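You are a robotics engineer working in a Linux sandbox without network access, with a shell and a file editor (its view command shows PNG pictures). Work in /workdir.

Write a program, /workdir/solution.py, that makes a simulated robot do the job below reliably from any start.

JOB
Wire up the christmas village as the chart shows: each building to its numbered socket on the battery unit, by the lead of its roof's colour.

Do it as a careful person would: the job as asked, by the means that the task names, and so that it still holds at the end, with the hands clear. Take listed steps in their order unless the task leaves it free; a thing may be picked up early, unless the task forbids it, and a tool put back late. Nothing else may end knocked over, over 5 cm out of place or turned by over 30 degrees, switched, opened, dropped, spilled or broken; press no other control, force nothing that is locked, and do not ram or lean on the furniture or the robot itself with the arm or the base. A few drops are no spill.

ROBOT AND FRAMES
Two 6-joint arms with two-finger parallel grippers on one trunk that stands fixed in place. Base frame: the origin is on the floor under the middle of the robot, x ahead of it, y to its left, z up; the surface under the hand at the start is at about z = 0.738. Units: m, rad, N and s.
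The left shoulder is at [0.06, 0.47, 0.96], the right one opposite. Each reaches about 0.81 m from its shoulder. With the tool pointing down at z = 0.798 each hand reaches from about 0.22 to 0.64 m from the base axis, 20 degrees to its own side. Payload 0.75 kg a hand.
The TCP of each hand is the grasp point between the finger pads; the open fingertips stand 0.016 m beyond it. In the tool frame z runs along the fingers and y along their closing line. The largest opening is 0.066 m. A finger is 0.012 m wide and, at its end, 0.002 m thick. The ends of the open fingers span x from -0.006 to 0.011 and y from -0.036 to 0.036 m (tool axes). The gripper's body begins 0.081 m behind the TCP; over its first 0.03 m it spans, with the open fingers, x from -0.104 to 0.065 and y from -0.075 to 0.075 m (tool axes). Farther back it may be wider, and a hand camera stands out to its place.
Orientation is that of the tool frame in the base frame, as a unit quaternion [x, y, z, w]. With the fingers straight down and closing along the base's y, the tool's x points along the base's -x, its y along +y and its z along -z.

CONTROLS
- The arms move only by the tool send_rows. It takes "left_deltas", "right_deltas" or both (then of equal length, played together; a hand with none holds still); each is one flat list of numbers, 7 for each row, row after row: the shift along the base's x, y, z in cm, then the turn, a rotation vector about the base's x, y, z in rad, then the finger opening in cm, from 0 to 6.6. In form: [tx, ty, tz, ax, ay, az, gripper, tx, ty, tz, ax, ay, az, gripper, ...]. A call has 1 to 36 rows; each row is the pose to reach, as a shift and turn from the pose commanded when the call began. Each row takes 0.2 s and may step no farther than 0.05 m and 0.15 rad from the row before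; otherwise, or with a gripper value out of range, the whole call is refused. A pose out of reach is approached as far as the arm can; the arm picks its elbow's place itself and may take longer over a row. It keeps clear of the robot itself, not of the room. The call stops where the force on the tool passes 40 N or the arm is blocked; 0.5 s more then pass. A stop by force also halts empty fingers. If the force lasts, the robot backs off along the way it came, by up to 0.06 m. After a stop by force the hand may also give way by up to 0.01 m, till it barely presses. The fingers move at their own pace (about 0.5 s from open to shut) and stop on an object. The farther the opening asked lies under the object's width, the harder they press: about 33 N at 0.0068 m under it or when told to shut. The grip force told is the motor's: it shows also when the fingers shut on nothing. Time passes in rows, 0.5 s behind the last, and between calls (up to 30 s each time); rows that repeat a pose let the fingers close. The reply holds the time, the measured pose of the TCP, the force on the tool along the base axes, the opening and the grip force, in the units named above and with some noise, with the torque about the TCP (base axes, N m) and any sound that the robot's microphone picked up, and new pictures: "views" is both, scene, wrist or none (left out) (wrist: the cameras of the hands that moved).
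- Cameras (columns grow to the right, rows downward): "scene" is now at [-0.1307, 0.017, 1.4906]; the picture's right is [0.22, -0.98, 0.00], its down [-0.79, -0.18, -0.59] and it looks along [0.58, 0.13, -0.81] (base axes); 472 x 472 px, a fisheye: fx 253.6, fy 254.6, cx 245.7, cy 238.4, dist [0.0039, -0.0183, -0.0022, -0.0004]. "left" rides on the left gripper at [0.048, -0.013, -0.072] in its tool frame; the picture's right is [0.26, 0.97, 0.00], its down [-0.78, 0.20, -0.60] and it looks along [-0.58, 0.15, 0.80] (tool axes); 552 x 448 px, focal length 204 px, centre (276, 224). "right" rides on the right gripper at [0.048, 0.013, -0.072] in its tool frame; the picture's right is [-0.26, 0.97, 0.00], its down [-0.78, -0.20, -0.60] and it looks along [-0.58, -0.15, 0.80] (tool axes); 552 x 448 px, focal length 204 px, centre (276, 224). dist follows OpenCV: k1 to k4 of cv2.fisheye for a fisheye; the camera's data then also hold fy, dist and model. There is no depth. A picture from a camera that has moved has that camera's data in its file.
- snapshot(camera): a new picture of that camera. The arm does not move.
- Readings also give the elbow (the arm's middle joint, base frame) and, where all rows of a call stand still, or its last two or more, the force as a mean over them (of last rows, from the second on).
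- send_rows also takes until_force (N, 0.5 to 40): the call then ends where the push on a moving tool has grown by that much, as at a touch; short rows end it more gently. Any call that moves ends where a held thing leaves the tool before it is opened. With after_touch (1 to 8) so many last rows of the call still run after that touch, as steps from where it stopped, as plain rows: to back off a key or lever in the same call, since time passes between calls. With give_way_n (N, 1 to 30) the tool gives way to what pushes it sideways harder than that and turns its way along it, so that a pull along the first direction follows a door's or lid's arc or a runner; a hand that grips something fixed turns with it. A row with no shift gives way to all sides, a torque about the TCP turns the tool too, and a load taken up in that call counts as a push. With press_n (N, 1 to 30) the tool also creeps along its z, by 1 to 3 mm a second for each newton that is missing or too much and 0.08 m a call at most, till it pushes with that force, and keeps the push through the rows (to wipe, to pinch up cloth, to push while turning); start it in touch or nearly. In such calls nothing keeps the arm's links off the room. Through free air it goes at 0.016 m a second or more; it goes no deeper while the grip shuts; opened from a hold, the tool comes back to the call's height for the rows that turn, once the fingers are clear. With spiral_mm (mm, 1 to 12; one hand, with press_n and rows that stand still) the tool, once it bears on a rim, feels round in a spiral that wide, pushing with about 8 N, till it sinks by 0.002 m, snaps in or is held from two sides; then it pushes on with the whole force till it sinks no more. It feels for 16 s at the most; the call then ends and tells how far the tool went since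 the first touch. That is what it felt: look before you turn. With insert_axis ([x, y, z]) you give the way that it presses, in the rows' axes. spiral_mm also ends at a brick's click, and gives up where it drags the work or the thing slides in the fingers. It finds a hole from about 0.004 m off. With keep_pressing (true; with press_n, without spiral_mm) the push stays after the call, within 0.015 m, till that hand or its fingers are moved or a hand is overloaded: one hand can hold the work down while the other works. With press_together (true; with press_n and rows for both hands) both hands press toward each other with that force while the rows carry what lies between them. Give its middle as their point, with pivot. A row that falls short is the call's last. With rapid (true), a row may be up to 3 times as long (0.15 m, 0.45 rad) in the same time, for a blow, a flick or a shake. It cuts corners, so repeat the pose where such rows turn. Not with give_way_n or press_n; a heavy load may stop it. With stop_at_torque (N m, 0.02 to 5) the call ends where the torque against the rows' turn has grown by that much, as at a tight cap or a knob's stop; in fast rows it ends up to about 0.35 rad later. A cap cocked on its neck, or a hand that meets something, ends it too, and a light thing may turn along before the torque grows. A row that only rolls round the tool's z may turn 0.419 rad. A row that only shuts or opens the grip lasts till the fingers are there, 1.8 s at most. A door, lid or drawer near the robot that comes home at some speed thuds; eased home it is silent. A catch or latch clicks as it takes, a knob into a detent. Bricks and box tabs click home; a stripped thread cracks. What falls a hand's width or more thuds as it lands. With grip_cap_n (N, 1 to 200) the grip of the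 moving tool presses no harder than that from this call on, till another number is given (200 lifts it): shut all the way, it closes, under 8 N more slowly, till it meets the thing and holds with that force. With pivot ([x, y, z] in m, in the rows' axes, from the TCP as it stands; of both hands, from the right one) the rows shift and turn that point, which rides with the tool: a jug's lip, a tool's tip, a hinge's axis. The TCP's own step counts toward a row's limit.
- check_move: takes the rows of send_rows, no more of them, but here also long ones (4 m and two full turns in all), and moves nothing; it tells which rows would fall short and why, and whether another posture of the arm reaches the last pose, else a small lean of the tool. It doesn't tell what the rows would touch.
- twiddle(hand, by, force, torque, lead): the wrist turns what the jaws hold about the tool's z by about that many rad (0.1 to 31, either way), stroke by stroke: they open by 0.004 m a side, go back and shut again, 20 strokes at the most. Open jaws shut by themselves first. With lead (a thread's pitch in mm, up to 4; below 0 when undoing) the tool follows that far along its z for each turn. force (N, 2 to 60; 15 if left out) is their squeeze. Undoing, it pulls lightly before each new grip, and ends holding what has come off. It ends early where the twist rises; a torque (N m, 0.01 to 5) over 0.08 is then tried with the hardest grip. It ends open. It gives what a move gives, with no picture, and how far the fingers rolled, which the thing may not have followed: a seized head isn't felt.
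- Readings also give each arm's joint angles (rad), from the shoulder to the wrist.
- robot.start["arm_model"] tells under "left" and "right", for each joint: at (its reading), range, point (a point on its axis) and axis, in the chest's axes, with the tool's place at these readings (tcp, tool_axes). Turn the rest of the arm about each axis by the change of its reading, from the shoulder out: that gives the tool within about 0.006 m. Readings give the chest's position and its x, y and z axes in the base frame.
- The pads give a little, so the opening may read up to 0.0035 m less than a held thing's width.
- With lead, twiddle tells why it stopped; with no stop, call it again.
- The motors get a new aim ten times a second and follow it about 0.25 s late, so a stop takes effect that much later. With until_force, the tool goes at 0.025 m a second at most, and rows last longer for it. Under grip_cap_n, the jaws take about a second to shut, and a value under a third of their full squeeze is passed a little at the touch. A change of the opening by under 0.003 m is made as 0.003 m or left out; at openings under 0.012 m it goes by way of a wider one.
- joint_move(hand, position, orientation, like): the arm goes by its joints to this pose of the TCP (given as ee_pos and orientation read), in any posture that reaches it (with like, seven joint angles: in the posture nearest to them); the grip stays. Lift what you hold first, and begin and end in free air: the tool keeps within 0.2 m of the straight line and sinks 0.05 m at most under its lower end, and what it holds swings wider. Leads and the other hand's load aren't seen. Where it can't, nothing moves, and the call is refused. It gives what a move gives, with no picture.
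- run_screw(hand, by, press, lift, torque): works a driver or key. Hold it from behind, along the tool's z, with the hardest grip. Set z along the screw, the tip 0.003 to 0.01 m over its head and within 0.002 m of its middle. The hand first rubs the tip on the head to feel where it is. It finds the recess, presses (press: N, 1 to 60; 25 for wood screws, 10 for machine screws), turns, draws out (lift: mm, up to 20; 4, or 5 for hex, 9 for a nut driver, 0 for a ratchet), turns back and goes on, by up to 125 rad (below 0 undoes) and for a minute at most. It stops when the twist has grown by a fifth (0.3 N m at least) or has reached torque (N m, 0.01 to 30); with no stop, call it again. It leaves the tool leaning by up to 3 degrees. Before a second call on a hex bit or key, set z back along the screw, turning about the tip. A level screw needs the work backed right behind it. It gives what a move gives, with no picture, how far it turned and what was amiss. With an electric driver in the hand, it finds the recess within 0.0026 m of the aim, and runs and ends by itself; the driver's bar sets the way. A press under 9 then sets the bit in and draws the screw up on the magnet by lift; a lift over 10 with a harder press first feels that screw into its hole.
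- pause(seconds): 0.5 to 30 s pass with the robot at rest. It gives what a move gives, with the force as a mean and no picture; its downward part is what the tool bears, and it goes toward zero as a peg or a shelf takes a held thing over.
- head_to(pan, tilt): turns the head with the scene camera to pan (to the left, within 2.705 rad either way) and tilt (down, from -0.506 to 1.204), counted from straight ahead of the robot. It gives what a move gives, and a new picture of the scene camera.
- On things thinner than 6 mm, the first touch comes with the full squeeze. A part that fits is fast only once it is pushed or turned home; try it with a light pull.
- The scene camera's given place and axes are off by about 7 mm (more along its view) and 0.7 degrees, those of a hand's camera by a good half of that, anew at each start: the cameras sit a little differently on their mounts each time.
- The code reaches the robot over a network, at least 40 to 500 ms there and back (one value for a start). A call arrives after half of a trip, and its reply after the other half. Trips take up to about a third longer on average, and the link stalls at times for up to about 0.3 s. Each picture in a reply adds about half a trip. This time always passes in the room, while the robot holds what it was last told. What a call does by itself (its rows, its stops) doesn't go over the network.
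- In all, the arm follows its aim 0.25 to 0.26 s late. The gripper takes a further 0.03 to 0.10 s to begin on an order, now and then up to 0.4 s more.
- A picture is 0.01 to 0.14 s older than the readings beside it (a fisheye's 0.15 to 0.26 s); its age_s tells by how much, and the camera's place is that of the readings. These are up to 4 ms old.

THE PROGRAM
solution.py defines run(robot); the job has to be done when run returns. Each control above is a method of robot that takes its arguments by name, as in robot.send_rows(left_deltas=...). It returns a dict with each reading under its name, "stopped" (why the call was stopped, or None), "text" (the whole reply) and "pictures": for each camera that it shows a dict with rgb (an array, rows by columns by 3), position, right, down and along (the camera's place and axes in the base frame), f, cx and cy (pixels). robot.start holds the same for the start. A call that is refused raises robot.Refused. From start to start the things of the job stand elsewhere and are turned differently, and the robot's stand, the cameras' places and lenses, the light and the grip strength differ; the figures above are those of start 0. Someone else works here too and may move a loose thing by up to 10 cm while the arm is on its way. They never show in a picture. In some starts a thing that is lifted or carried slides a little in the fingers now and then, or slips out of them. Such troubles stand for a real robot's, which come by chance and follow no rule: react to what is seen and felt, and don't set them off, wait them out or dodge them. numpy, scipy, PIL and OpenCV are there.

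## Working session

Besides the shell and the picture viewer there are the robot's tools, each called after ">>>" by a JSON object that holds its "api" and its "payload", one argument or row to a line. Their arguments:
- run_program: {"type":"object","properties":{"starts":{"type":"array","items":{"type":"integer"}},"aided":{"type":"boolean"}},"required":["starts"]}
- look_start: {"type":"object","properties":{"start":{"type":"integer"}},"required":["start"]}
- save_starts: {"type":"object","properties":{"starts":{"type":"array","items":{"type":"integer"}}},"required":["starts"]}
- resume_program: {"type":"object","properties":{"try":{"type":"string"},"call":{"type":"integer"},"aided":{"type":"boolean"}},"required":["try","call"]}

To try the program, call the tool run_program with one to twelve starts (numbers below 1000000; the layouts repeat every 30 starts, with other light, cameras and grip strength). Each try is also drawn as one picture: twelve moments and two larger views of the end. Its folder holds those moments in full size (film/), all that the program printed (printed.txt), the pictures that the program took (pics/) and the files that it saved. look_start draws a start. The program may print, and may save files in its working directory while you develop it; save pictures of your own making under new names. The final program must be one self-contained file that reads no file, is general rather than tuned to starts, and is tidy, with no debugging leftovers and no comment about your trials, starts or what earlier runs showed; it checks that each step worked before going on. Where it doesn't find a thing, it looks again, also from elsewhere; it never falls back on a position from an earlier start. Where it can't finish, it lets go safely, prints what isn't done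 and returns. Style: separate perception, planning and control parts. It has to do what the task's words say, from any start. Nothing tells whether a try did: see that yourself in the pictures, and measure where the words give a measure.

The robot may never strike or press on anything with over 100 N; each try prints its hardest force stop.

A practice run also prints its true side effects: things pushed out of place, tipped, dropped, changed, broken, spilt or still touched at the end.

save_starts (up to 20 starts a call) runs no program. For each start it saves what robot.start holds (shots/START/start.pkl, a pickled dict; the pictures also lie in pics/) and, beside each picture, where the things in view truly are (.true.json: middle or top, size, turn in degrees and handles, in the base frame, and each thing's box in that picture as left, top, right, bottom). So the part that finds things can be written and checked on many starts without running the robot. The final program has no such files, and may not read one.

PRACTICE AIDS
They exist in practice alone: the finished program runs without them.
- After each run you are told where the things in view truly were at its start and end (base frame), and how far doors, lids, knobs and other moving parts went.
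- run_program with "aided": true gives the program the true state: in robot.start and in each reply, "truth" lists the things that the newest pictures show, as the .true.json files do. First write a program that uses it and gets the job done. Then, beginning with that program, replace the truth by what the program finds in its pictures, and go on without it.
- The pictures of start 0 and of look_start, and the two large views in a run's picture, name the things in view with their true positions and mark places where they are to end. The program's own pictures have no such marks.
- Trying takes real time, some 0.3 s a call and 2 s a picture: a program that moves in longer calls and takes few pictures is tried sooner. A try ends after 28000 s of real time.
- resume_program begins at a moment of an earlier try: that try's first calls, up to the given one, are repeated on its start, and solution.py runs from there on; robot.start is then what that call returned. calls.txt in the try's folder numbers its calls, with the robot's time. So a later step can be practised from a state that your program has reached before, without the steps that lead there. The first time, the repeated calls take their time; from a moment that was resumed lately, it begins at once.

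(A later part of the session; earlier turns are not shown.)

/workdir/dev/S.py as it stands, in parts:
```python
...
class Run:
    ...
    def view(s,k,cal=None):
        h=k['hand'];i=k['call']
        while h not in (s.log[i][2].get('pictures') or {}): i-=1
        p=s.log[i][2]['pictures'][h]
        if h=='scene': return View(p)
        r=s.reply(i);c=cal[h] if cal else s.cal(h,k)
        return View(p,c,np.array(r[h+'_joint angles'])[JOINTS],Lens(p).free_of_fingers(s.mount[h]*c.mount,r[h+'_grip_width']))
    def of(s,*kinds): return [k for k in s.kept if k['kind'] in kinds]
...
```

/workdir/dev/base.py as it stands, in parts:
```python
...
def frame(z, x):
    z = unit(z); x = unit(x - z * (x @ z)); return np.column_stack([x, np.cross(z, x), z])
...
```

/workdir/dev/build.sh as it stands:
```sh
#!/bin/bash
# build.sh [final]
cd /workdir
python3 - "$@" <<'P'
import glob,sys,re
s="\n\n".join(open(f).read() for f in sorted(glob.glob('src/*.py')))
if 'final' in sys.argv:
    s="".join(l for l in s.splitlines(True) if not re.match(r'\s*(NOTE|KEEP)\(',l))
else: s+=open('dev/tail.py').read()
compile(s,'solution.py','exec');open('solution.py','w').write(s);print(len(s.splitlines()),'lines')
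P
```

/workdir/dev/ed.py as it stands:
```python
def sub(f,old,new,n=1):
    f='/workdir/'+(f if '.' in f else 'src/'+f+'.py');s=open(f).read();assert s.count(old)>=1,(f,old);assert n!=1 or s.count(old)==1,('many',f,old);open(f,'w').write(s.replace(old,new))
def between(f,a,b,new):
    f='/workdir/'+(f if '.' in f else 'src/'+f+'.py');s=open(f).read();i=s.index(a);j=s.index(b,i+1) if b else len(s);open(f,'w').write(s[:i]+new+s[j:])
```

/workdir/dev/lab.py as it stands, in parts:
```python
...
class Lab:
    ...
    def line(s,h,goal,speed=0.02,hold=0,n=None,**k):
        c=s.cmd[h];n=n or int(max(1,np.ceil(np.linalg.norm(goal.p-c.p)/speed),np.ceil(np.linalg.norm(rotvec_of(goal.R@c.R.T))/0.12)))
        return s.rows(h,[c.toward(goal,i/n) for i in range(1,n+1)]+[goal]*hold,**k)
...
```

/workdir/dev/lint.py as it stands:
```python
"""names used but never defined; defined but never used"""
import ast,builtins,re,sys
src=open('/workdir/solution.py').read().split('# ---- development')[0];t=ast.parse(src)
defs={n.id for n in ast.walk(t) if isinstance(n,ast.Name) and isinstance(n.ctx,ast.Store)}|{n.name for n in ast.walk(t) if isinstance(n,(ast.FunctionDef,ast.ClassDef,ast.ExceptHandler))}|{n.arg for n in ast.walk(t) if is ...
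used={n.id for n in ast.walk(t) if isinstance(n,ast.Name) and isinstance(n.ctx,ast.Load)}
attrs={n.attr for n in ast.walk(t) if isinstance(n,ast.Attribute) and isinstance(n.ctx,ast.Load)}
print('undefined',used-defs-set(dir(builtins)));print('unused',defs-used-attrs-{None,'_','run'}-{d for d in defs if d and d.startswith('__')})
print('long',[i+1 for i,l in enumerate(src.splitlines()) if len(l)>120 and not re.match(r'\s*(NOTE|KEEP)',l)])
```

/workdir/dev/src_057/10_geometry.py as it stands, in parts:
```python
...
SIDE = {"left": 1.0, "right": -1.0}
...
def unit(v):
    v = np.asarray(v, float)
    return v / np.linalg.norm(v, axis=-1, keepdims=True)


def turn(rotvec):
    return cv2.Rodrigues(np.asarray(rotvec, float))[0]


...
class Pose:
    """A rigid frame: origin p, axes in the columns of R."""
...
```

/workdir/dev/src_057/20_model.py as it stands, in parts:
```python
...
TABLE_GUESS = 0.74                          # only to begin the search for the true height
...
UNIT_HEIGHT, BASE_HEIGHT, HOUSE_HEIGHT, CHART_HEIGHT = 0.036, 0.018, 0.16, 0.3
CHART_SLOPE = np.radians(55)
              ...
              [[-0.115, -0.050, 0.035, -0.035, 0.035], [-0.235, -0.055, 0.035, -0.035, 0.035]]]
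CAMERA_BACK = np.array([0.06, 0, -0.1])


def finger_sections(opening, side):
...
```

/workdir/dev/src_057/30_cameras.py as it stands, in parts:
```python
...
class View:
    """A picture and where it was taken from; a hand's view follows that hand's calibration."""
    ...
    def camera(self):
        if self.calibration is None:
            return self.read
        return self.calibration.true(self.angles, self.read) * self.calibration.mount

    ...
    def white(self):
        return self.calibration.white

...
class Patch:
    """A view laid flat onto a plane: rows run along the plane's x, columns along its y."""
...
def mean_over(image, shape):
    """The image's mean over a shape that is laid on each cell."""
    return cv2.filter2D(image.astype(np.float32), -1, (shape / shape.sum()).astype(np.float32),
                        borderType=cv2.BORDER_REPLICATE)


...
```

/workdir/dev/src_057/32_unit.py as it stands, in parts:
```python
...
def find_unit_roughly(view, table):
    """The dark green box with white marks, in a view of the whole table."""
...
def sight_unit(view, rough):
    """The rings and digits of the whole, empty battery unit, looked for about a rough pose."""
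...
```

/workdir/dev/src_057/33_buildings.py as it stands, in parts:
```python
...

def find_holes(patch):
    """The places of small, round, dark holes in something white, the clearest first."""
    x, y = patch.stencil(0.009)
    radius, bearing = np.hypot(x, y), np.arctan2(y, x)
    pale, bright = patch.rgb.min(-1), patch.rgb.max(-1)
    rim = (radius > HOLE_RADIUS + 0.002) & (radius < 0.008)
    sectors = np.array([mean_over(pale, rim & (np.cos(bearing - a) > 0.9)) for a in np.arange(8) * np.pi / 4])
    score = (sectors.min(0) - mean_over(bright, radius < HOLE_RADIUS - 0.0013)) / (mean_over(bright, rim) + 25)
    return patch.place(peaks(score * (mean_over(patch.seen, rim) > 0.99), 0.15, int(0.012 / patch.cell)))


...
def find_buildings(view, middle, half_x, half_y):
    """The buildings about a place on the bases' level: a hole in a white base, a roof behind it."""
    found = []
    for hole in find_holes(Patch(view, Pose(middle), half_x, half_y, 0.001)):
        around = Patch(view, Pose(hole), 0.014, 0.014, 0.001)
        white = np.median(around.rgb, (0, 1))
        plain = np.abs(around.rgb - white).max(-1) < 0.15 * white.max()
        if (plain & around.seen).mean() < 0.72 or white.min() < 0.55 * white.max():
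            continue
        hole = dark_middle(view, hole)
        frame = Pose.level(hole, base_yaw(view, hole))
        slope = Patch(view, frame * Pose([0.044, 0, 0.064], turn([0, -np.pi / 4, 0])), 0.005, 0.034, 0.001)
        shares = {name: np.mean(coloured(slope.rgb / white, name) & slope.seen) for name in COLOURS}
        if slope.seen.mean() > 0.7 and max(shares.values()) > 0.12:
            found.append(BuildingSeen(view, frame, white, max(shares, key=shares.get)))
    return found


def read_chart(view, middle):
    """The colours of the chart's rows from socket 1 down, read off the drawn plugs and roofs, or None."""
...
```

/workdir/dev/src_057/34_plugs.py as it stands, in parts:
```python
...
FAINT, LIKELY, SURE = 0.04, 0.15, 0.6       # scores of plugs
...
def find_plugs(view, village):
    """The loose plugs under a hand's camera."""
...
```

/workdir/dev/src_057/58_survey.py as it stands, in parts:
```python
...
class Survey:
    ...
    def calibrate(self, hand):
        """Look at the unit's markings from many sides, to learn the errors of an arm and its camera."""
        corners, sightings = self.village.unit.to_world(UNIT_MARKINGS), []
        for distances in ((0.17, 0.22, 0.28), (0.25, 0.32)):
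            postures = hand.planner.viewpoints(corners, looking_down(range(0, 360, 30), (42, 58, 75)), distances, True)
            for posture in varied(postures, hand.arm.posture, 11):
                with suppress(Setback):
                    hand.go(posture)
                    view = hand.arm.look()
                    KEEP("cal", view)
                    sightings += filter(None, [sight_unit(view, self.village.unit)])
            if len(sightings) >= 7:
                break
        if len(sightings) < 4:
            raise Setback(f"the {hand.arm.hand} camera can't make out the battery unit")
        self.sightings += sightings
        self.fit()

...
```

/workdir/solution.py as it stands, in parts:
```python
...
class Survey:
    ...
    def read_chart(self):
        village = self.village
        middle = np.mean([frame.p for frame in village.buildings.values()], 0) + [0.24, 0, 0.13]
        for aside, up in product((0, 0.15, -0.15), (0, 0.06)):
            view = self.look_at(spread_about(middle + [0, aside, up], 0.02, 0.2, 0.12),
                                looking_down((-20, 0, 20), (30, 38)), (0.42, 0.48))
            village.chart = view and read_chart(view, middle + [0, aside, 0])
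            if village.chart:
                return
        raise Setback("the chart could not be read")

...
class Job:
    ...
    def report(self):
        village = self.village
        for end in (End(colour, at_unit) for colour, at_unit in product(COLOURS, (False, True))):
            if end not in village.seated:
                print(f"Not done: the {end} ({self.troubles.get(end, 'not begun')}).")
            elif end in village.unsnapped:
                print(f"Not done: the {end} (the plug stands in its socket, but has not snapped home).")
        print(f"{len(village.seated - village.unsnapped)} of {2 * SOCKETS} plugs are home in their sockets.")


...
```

```bash
cd /workdir; sed -n 5,75p src/32_unit.py; grep -n -A8 "^class Sighting" src/*.py; python - <<'EOF'
import glob,numpy as np
from PIL import Image
seen={}
for r in sorted(glob.glob('/workdir/runs/*'))+sorted(glob.glob('/workdir/shots/*')):
    s=int(r.split('start')[-1].split('/')[-1])
    for h in ('left','right'):
        f=glob.glob(f'{r}/pics/000_{h}.png')
        if f and (s,h) not in seen:
            a=np.array(Image.open(f[0]).convert('RGB')).astype(float)
            p=(a[330:440,5:70] if h=='left' else a[330:440,-70:-5]).reshape(-1,3);m=p[p.sum(1)<=np.percentile(p.sum(1),50)].mean(0);seen[s,h]=m
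K=list(seen);A=np.array([seen[k] for k in K]);rg,bg=A[:,0]/A[:,1],A[:,2]/A[:,1]
print(len(K),'R/G',np.percentile(rg,[0,2,16,50,84,98,100]).round(2),'B/G',np.percentile(bg,[0,2,16,50,84,98,100]).round(2))
for nm,v in (('R/G',rg),('B/G',bg),('B/R',bg/rg),('G',A[:,1])):
    o=np.argsort(v);print(nm,[(K[i][0],K[i][1][0],round(v[i],2)) for i in list(o[:3])+list(o[-3:])])
EOF
```

```text
def find_unit_roughly(view, table):
    """The dark green box with white marks, in a view of the whole table."""
    patch = Patch(view, Pose([0.45, 0, table + UNIT_HEIGHT]), 0.4, 0.6, 0.004)
    red, green, _ = np.moveaxis(patch.rgb, -1, 0)
    greenish = np.clip((green - red) / (green + red + 20), -0.15, 0.1)
    pale = patch.rgb.min(-1)
    ground = cv2.morphologyEx(pale, cv2.MORPH_OPEN, np.ones((7, 7), np.uint8))
    marked = (pale - ground) / (pale + ground + 20)
    best = (0.2, None)
    for yaw in np.radians(np.arange(-88, 92, 4)):
        x, y = patch.stencil(0.16, yaw)
        inside = (abs(x + 0.005) < 0.04) & (abs(y) < 0.125)
        around = (abs(x + 0.012) < 0.07) & (abs(y) < 0.15) & ~inside
        marks = (abs(x + 0.014) < 0.024) & (abs(y) < 0.11) & (np.cos(2 * np.pi * y / SOCKET_PITCH) < -0.3)
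        score = (mean_over(greenish, inside) - mean_over(greenish, around)
                 + mean_over(marked, marks) - mean_over(marked, inside & ~marks))
        if score.max() > best[0]:
            best = (score.max(), Pose.level(patch.place(np.unravel_index(score.argmax(), score.shape)), yaw))
    return best[1]


def find_rings(patch):
    """The places of the white rings round empty sockets."""
    radius = np.hypot(*patch.stencil(RING_RADIUS + 0.003))
    ring = cv2.GaussianBlur(((radius > HOLE_RADIUS) & (radius < RING_RADIUS)).astype(np.float32), (0, 0), 1)
    pale = patch.rgb.min(-1)
    contrast = mean_over(pale, ring) / (mean_over(pale, radius < HOLE_RADIUS) + 5)
    score = likeness(pale, ring) * patch.seen * (contrast > 1.15)
    return patch.place(peaks(score, 0.55, int(0.012 / patch.cell))[:20])


def white_middle(view, frame, half_x, half_y):
    """The middle of the white mark that lies in a window, or None if it isn't wholly there."""
    patch = Patch(view, frame, half_x, half_y, 0.0004)
    pale = patch.rgb.min(-1)
    rim = np.ones(pale.shape, bool)
    rim[2:-2, 2:-2] = False
    terms = np.dstack([*np.indices(pale.shape), np.ones(pale.shape)])
    lift = pale - terms @ np.linalg.lstsq(terms[rim], pale[rim], rcond=None)[0]
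    top = np.percentile(lift, 97)
    weight = np.clip(lift / max(top, 1) - 0.35, 0, 0.3)
    if top < 20 or not patch.seen.all() or weight[rim].mean() > 0.004:
        return None
    return np.tensordot(weight / weight.sum(), patch.points, 2)


def sight_unit(view, rough):
    """The rings and digits of the whole, empty battery unit, looked for about a rough pose."""
    rings = find_rings(Patch(view, rough, 0.12, 0.22, 0.001))
    for ends in combinations(rings, 2):
        first, last = sorted(ends, key=lambda p: -rough.to_local(p)[1])
        scale = np.linalg.norm(first - last) / ((SOCKETS - 1) * SOCKET_PITCH)
        gaps = np.linalg.norm(np.linspace(first, last, SOCKETS)[:, None] - rings, axis=-1)
        if not 0.8 < scale < 1.25 or gaps.min(1).max() > 0.006:
            continue
        yaw = yaw_of(first - last) - np.pi / 2
        found = {}
        for number, ring in enumerate(rings[gaps.argmin(1)], 1):
            digit = ring + heading(yaw) * DIGIT_OFFSET * scale
            found["ring", number] = white_middle(view, Pose.level(ring, yaw), 0.0125 * scale, 0.014 * scale)
            found["digit", number] = white_middle(view, Pose.level(digit, yaw), 0.0145 * scale, 0.015 * scale)
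        found = {name: place for name, place in found.items() if place is not None}
        if len(found) >= SOCKETS:
            return Sighting(view, list(found), UNIT_HEIGHT, np.array(list(found.values())))
    return None


def unit_from_marks(marks):
    rings = np.array([marks["ring", number] for number in range(1, SOCKETS + 1)])
    return Pose.level(rings.mean(0), yaw_of(socket_places()[:, 1] @ rings) - np.pi / 2)

src/30_cameras.py:176:class Sighting:
src/30_cameras.py-177-    """Where a view shows some named marks that lie at one height over the table."""
src/30_cameras.py-178-    view: View
src/30_cameras.py-179-    names: list
src/30_cameras.py-180-    height: float
src/30_cameras.py-181-    places: np.ndarray
src/30_cameras.py-182-
src/30_cameras.py-183-    def __post_init__(self):
src/30_cameras.py-184-        self.pixels = self.view.pixels(self.places)
126 R/G [0.91 0.97 1.05 1.12 1.19 1.26 1.66] B/G [0.61 0.72 0.79 0.85 0.91 0.97 1.1 ]
R/G [(19, 'l', np.float64(0.91)), (219, 'r', np.float64(0.92)), (18, 'r', np.float64(0.96)), (29, 'l', np.float64(1.27)), (9, 'r', np.float64(1.33)), (230, 'l', np.float64(1.66))]
B/G [(230, 'l', np.float64(0.61)), (237, 'l', np.float64(0.68)), (1, 'r', np.float64(0.71)), (19, 'r', np.float64(0.97)), (20, 'l', np.float64(1.02)), (20, 'r', np.float64(1.1))]
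B/R [(230, 'l', np.float64(0.37)), (237, 'l', np.float64(0.55)), (1, 'r', np.float64(0.59)), (20, 'r', np.float64(0.98)), (22, 'r', np.float64(0.99)), (219, 'r', np.float64(0.99))]
G [(18, 'l', np.float64(18.99)), (17, 'l', np.float64(21.3)), (28, 'l', np.float64(21.79)), (222, 'r', np.float64(50.33)), (220, 'r', np.float64(51.46)), (6, 'r', np.float64(51.51))]
```

```bash
cd /workdir/dev; rm -rf src_062; cp -r ../src src_062; cat > cast.py <<'EOF'
"""scene-camera unit finding under simulated casts"""
from S import *
from PIL import Image
L=pickle.load(open('lay.pkl','rb'))
CASTS={'none':(1,1,1),'warm':(1.25,.84,.6),'cold':(.68,1,1.3),'green':(.78,1.1,.8),'pink':(1.15,.8,1.15)}
res={c:[] for c in CASTS};seen=set()
for r in sorted(glob.glob('/workdir/runs/*')):
    s=int(r.split('start')[-1]);fs=sorted(glob.glob(r+'/pics/*scene.png'))
    if len(fs)<3 or s in seen or not fs[2].split('/')[-1].startswith('00') and not fs[2].split('/')[-1].startswith('01'): continue
    seen.add(s);pic=json.load(open(fs[2][:-3]+'json'));pic=pic.get('camera',pic);rgb=np.array(Image.open(fs[2]).convert('RGB'));ref=None
    for c,g in CASTS.items():
        p={k:(np.array(v) if isinstance(v,list) else v) for k,v in pic.items()};p['rgb']=np.clip(rgb*np.array(g),0,255).astype(np.uint8)
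        u=find_unit_roughly(View(p),TABLE_GUESS)
        if c=='none': ref=REF[s] if 'REF' in globals() and s in REF else u
        res[c].append((s,'none' if u is None else 'ok' if np.linalg.norm(u.p-ref.p)<.03 and abs(u.yaw-ref.yaw)<.15 else 'WRONG',None if u is None else u.p))
if os.path.exists('/tmp/ref.pkl'):
    old=pickle.load(open('/tmp/ref.pkl','rb'));print('max change without cast',max(np.linalg.norm(a[2]-b[2]) for a,b in zip(old,res['none'])))
else: pickle.dump(res['none'],open('/tmp/ref.pkl','wb'))
for c in CASTS: print(c,dict(Counter(x[1] for x in res[c])))
EOF
rm -f /tmp/ref.pkl; python cast.py
cat > e.py <<'EOF'
from ed import *
sub('32_unit','''    red, green, _ = np.moveaxis(patch.rgb, -1, 0)
    greenish = np.clip((green - red) / (green + red + 20), -0.15, 0.1)
    pale = patch.rgb.min(-1)
''','''    grey = np.median(Patch(view, Pose(OWN_PLATE), 0.04, 0.25, 0.004).rgb, (0, 1)) + 1
    rgb = patch.rgb * grey.mean() / grey
    red, green, pale = rgb[..., 0], rgb[..., 1], rgb.min(-1)
    greenish = np.clip((green - red) / (green + red + 20), -0.11, 0.14)
''')
sub('20_model','''CAMERA_BACK = np.array([0.06, 0, -0.1])
''','''CAMERA_BACK = np.array([0.06, 0, -0.1])
OWN_PLATE = np.array([0.1, 0, 0.83])        # the grey plate between the arms, which shows the head camera's colour cast
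''')
EOF
python e.py; python cast.py
```

```text
none {'ok': 33}
warm {'ok': 33}
cold {'ok': 33}
green {'ok': 33}
pink {'ok': 29, 'none': 4}
max change without cast 0.0
none {'ok': 33}
warm {'ok': 33}
cold {'ok': 33}
green {'ok': 33}
pink {'ok': 33}
```

```bash
cd /workdir/dev; cat > e.py <<'EOF'
from ed import *
sub('32_unit','''def unit_from_marks(marks):''','''def white_of_marks(sighting):
    """The colour in which a view shows the battery unit's white markings."""
    cells = np.vstack([Patch(sighting.view, Pose(place), 0.009, 0.009, 0.001).rgb.reshape(-1, 3)
                       for place in sighting.places])
    return np.median(cells[cells.sum(1) >= np.percentile(cells.sum(1), 70)], 0)


def unit_from_marks(marks):''')
sub('58_survey','''        self.sightings += sightings
''','''        hand.arm.calibration.white = np.median([white_of_marks(sighting) for sighting in sightings], 0)
        self.sightings += sightings
''')
sub('33_buildings','def find_holes(patch):','def find_holes(patch, white):')
sub('33_buildings','''    pale, bright = patch.rgb.min(-1), patch.rgb.max(-1)
''','''    pale, bright = (patch.rgb / white).min(-1), (patch.rgb / white).max(-1)
''')
sub('33_buildings','(mean_over(bright, rim) + 25)','(mean_over(bright, rim) + 0.12)')
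sub('33_buildings','half_x, half_y, 0.001)):','half_x, half_y, 0.001), view.white):')
sub('33_buildings','''or white.min() < 0.55 * white.max():''','''or min(white / view.white) < 0.68 * max(white / view.white):''')
EOF
python e.py; cat > cast2.py <<'EOF'
"""hand-camera survey under simulated casts"""
from S import *
CASTS={'none':(1,1,1),'warm':(1.25,.84,.6),'cold':(.68,1,1.3),'green':(.78,1.1,.8),'pink':(1.15,.8,1.15)}
for name in sys.argv[1:]:
  R=Run(name);k0=R.of('leads')[0];v0=k0['village'];line=[]
  sv=R.view(R.of('scene')[0]);plate=Patch(sv,Pose(OWN_PLATE),.04,.25,.004).rgb
  for c,g in CASTS.items():
    cal={h:R.cal(h,k0) for h in SIDE}
    def V(k):
        v=R.view(k,cal);return View(dict(v.picture,rgb=np.clip(v.picture['rgb']*np.array(g),0,255).astype(np.uint8)),v.calibration,v.angles,v.free)
    n=[];good=Counter();bad=0;rat=[]
    for h in SIDE:
        ss=[s for k in R.of('cal') if k['hand']==h and (s:=sight_unit(V(k),v0.unit))];n.append(len(ss));cal[h].white=np.median([white_of_marks(s) for s in ss],0);ws=[]
        for k in R.of('houses'):
            if k['hand']==h and k['call']<k0['call']:
                v=V(k)
                for s in find_buildings(v,np.r_[v0.unit.p[0]+.15,v.camera.p[1],v0.table+BASE_HEIGHT],.15,.3):
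                    if np.linalg.norm(s.frame.p-v.camera.p)<.45:
                        ok=np.linalg.norm(s.frame.p-v0.buildings[s.colour].p)<.01;good[s.colour]+=int(ok);bad+=not ok;ws.append(s.white);q=s.white/v.white;rat.append(q.min()/q.max())
        if ws: cal[h].white=np.median(ws,0)
    mid=np.mean([f.p for f in v0.buildings.values()],0)+[.24,0,.13];ch=read_chart(V(R.of('chart')[0]),mid)==v0.chart
    hit=tot=wrong=0
    for k in R.of('leads')[:6]:
        f=find_plugs(V(k),k['village'])
        for p in k['found']:
            if p.score>.8:
                m=[q for q in f if np.linalg.norm(q.middle-p.middle)<.006 and q.score>SURE];tot+=1;hit+=any(q.colour==p.colour for q in m);wrong+=any(q.colour!=p.colour for q in m)
    line.append(f"{c}: cal{n} b{len(+good)}/{sum(good.values())}/{bad} w{min(rat,default=0):.2f} ch{int(ch)} p{hit}/{tot}/{wrong}")
  print(name,np.median(plate,(0,1)).round(),plate.std((0,1)).round(),*line,sep='\n  ',flush=True)
EOF
(python cast2.py 061_start284 061_start229 058_start254 > /tmp/a.txt &  python cast2.py 061_start314 061_start221 056_start81 > /tmp/b.txt; wait); cat /tmp/a.txt /tmp/b.txt
```

```text
061_start284
  [49. 44. 40.]
  [3. 3. 3.]
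  none: cal[10, 11] b6/19/0 w0.93 ch1 p22/22/0
  warm: cal[10, 11] b6/19/0 w0.81 ch1 p22/22/0
  cold: cal[10, 11] b6/19/0 w0.91 ch1 p22/22/0
  green: cal[10, 11] b6/19/0 w0.93 ch1 p22/22/0
  pink: cal[10, 11] b6/19/0 w0.88 ch1 p22/22/0
061_start229
  [47. 41. 40.]
  [3. 3. 3.]
  none: cal[11, 11] b6/18/0 w0.95 ch1 p22/22/0
  warm: cal[11, 11] b6/18/0 w0.81 ch0 p22/22/0
  cold: cal[11, 11] b6/18/0 w0.94 ch1 p21/22/0
  green: cal[11, 11] b6/18/0 w0.95 ch1 p21/22/0
  pink: cal[11, 11] b6/18/0 w0.87 ch1 p21/22/0
058_start254
  [63. 53. 51.]
  [3. 3. 3.]
  none: cal[11, 11] b6/19/0 w0.92 ch1 p24/24/0
  warm: cal[11, 11] b6/19/0 w0.85 ch1 p22/24/0
  cold: cal[11, 11] b6/19/0 w0.92 ch1 p24/24/0
  green: cal[11, 11] b6/19/0 w0.91 ch1 p24/24/0
  pink: cal[11, 11] b6/19/0 w0.92 ch1 p23/24/0
061_start314
  [52. 48. 47.]
  [3. 3. 3.]
  none: cal[10, 11] b6/20/0 w0.92 ch1 p20/20/0
  warm: cal[10, 11] b6/20/0 w0.85 ch0 p20/20/0
  cold: cal[10, 11] b6/20/0 w0.90 ch1 p20/20/0
  green: cal[10, 11] b6/20/0 w0.92 ch1 p20/20/0
  pink: cal[10, 11] b6/20/0 w0.92 ch1 p20/20/0
061_start221
  [48. 46. 42.]
  [3. 3. 3.]
  none: cal[11, 11] b6/17/0 w0.94 ch1 p22/22/0
  warm: cal[11, 11] b6/17/0 w0.89 ch1 p22/22/0
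  cold: cal[11, 11] b6/17/0 w0.94 ch1 p22/22/0
  green: cal[11, 11] b6/17/0 w0.94 ch1 p22/22/0
  pink: cal[11, 11] b6/17/0 w0.94 ch1 p22/22/0
056_start81
  [37. 36. 36.]
  [1. 1. 1.]
  none: cal[11, 11] b6/18/0 w0.91 ch1 p18/18/0
  warm: cal[11, 11] b6/18/0 w0.90 ch1 p18/18/0
  cold: cal[11, 11] b6/18/0 w0.91 ch1 p18/18/0
  green: cal[11, 11] b6/18/0 w0.91 ch1 p18/18/0
  pink: cal[11, 11] b6/18/0 w0.91 ch1 p18/18/0
```

```bash
cd /workdir/dev; cat > x2.py <<'EOF'
from S import *
ims=[]
for name in ('061_start229','061_start314'):
  R=Run(name);k0=R.of('leads')[0];v0=k0['village'];g=(1.25,.84,.6);cal={h:R.cal(h,k0) for h in SIDE}
  def V(k):
    v=R.view(k,cal);return View(dict(v.picture,rgb=np.clip(v.picture['rgb']*np.array(g),0,255).astype(np.uint8)),v.calibration,v.angles,v.free)
  k=R.of('chart')[0];h=k['hand']
  cal[h].white=np.median([white_of_marks(s) for q in R.of('cal') if q['hand']==h and (s:=sight_unit(V(q),v0.unit))],0);w0=cal[h].white
  cal[h].white=np.median([s.white for q in R.of('houses') if q['hand']==h and q['call']<k0['call'] for v in [V(q)] for s in find_buildings(v,np.r_[v0.unit.p[0]+.15,v.camera.p[1],v0.table+BASE_HEIGHT],.15,.3)],0)
  view=V(k);mid=np.mean([f.p for f in v0.buildings.values()],0)+[.24,0,.13]
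  patch=Patch(view,Pose(mid,turn([0,-CHART_SLOPE,0])),.24,.4,.002);paper=cv2.morphologyEx(patch.rgb,cv2.MORPH_CLOSE,np.ones((17,17),np.uint8))+1
  c=paper[100:140,170:230].reshape(-1,3);p=c/view.white
  print(name,h,w0,view.white,np.median(c,0),np.percentile(p.min(1)/p.max(1),[5,50]),read_chart(view,mid))
EOF
python x2.py
```

```text
061_start229 left [255.   188.36 118.41] [251.17 151.09  97.13] [256.   213.13 132.71] [0.67 0.72] None
061_start314 left [255.   186.62 118.5 ] [255.   164.28 112.69] [256.   209.09 138.82] [0.77 0.79] None
```

```bash
cd /workdir/dev; cat > e.py <<'EOF'
from ed import *
sub('58_survey','''        for aside, up in product((0, 0.15, -0.15), (0, 0.06)):
''','''        for aside, up, hand in product((0, 0.15, -0.15), (0, 0.06), self.hands.values()):
''')
sub('58_survey','(30, 38)), (0.42, 0.48))','(30, 38)), (0.42, 0.48), hand)')
sub('60_job','''                print(f"Not done: the {end} ({self.troubles.get(end, 'not begun')}).")
''','''                why = self.troubles.get(end, "not begun" if end.colour in village.buildings else "no building found")
                print(f"Not done: the {end} ({why}).")
''')
EOF
python e.py; ./build.sh final && python lint.py; cd ..; cp solution.py dev/final_063.py; md5sum solution.py
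```

```text
2276 lines
undefined set()
unused set()
long []
0b92499adf64bb929a0fb554e8c25d86  solution.py
```

>>> {"api": "run_program", "payload": {
  "starts": [230]
}}

```text
start 230: the program ran to its end; ended at 1257 s after 789 calls; force stops 0; side effects: none; picture: runs/063_start230/film.png
truly, at the start (base frame, m): red lead middle [0.425, 0.209, 0.751]; red plug middle [0.325, 0.084, 0.754], turned 150.0 degrees; red plug middle [0.359, 0.066, 0.754], turned 148.0 degrees; blue lead middle [0.414, 0.298, 0.751]; blue plug middle [0.391, 0.154, 0.755], turned 175.0 degrees; blue plug middle [0.431, 0.155, 0.754], turned 175.0 degrees; yellow lead middle [0.487, 0.282, 0.751]; yellow plug middle [0.486, 0.138, 0.754], turned -175.0 degrees; yellow plug middle [0.523, 0.143, 0.754], turned -173.0 degrees; green lead middle [0.286, -0.284, 0.748]; green plug middle [0.347, -0.153, 0.754], turned -33.0 degrees; green plug middle [0.378, -0.174, 0.754], turned -33.0 degrees; orange lead middle [0.402, -0.39, 0.75]; orange plug middle [0.418, -0.247, 0.754], turned -14.0 degrees; orange plug middle [0.455, -0.256, 0.754], turned -14.0 degrees; purple lead middle [0.503, -0.434, 0.75]
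truly, at the end (base frame, m): red lead middle [0.529, 0.129, 0.823]; blue lead middle [0.482, 0.133, 0.797]; blue plug middle [0.498, 0.057, 0.798], turned 39.0 degrees; blue plug middle [0.581, 0.176, 0.78], turned 89.0 degrees; yellow lead middle [0.531, 0.043, 0.813]; yellow plug middle [0.473, -0.102, 0.798], turned 27.0 degrees; yellow plug middle [0.597, 0.047, 0.781], turned 75.0 degrees; green lead middle [0.521, -0.122, 0.823]; green plug middle [0.612, -0.112, 0.78], turned 105.0 degrees; orange lead middle [0.522, -0.273, 0.795]; orange plug middle [0.467, -0.141, 0.799], turned 123.0 degrees; orange plug middle [0.609, -0.279, 0.78], turned 80.0 degrees; purple lead middle [0.531, -0.269, 0.779]; purple plug middle [0.628, -0.412, 0.78], turned 75.0 degrees; model bakery middle [0.586, 0.326, 0.803], turned -98.0 degrees
12 of 12 plugs are home in their sockets.
```

```bash
cd /workdir; md5sum solution.py dev/final_063.py; ls runs | grep -E "start(231|233|234|235|236|238|239|260|374|259|255|251)$"
```

```text
0b92499adf64bb929a0fb554e8c25d86  solution.py
0b92499adf64bb929a0fb554e8c25d86  dev/final_063.py
```

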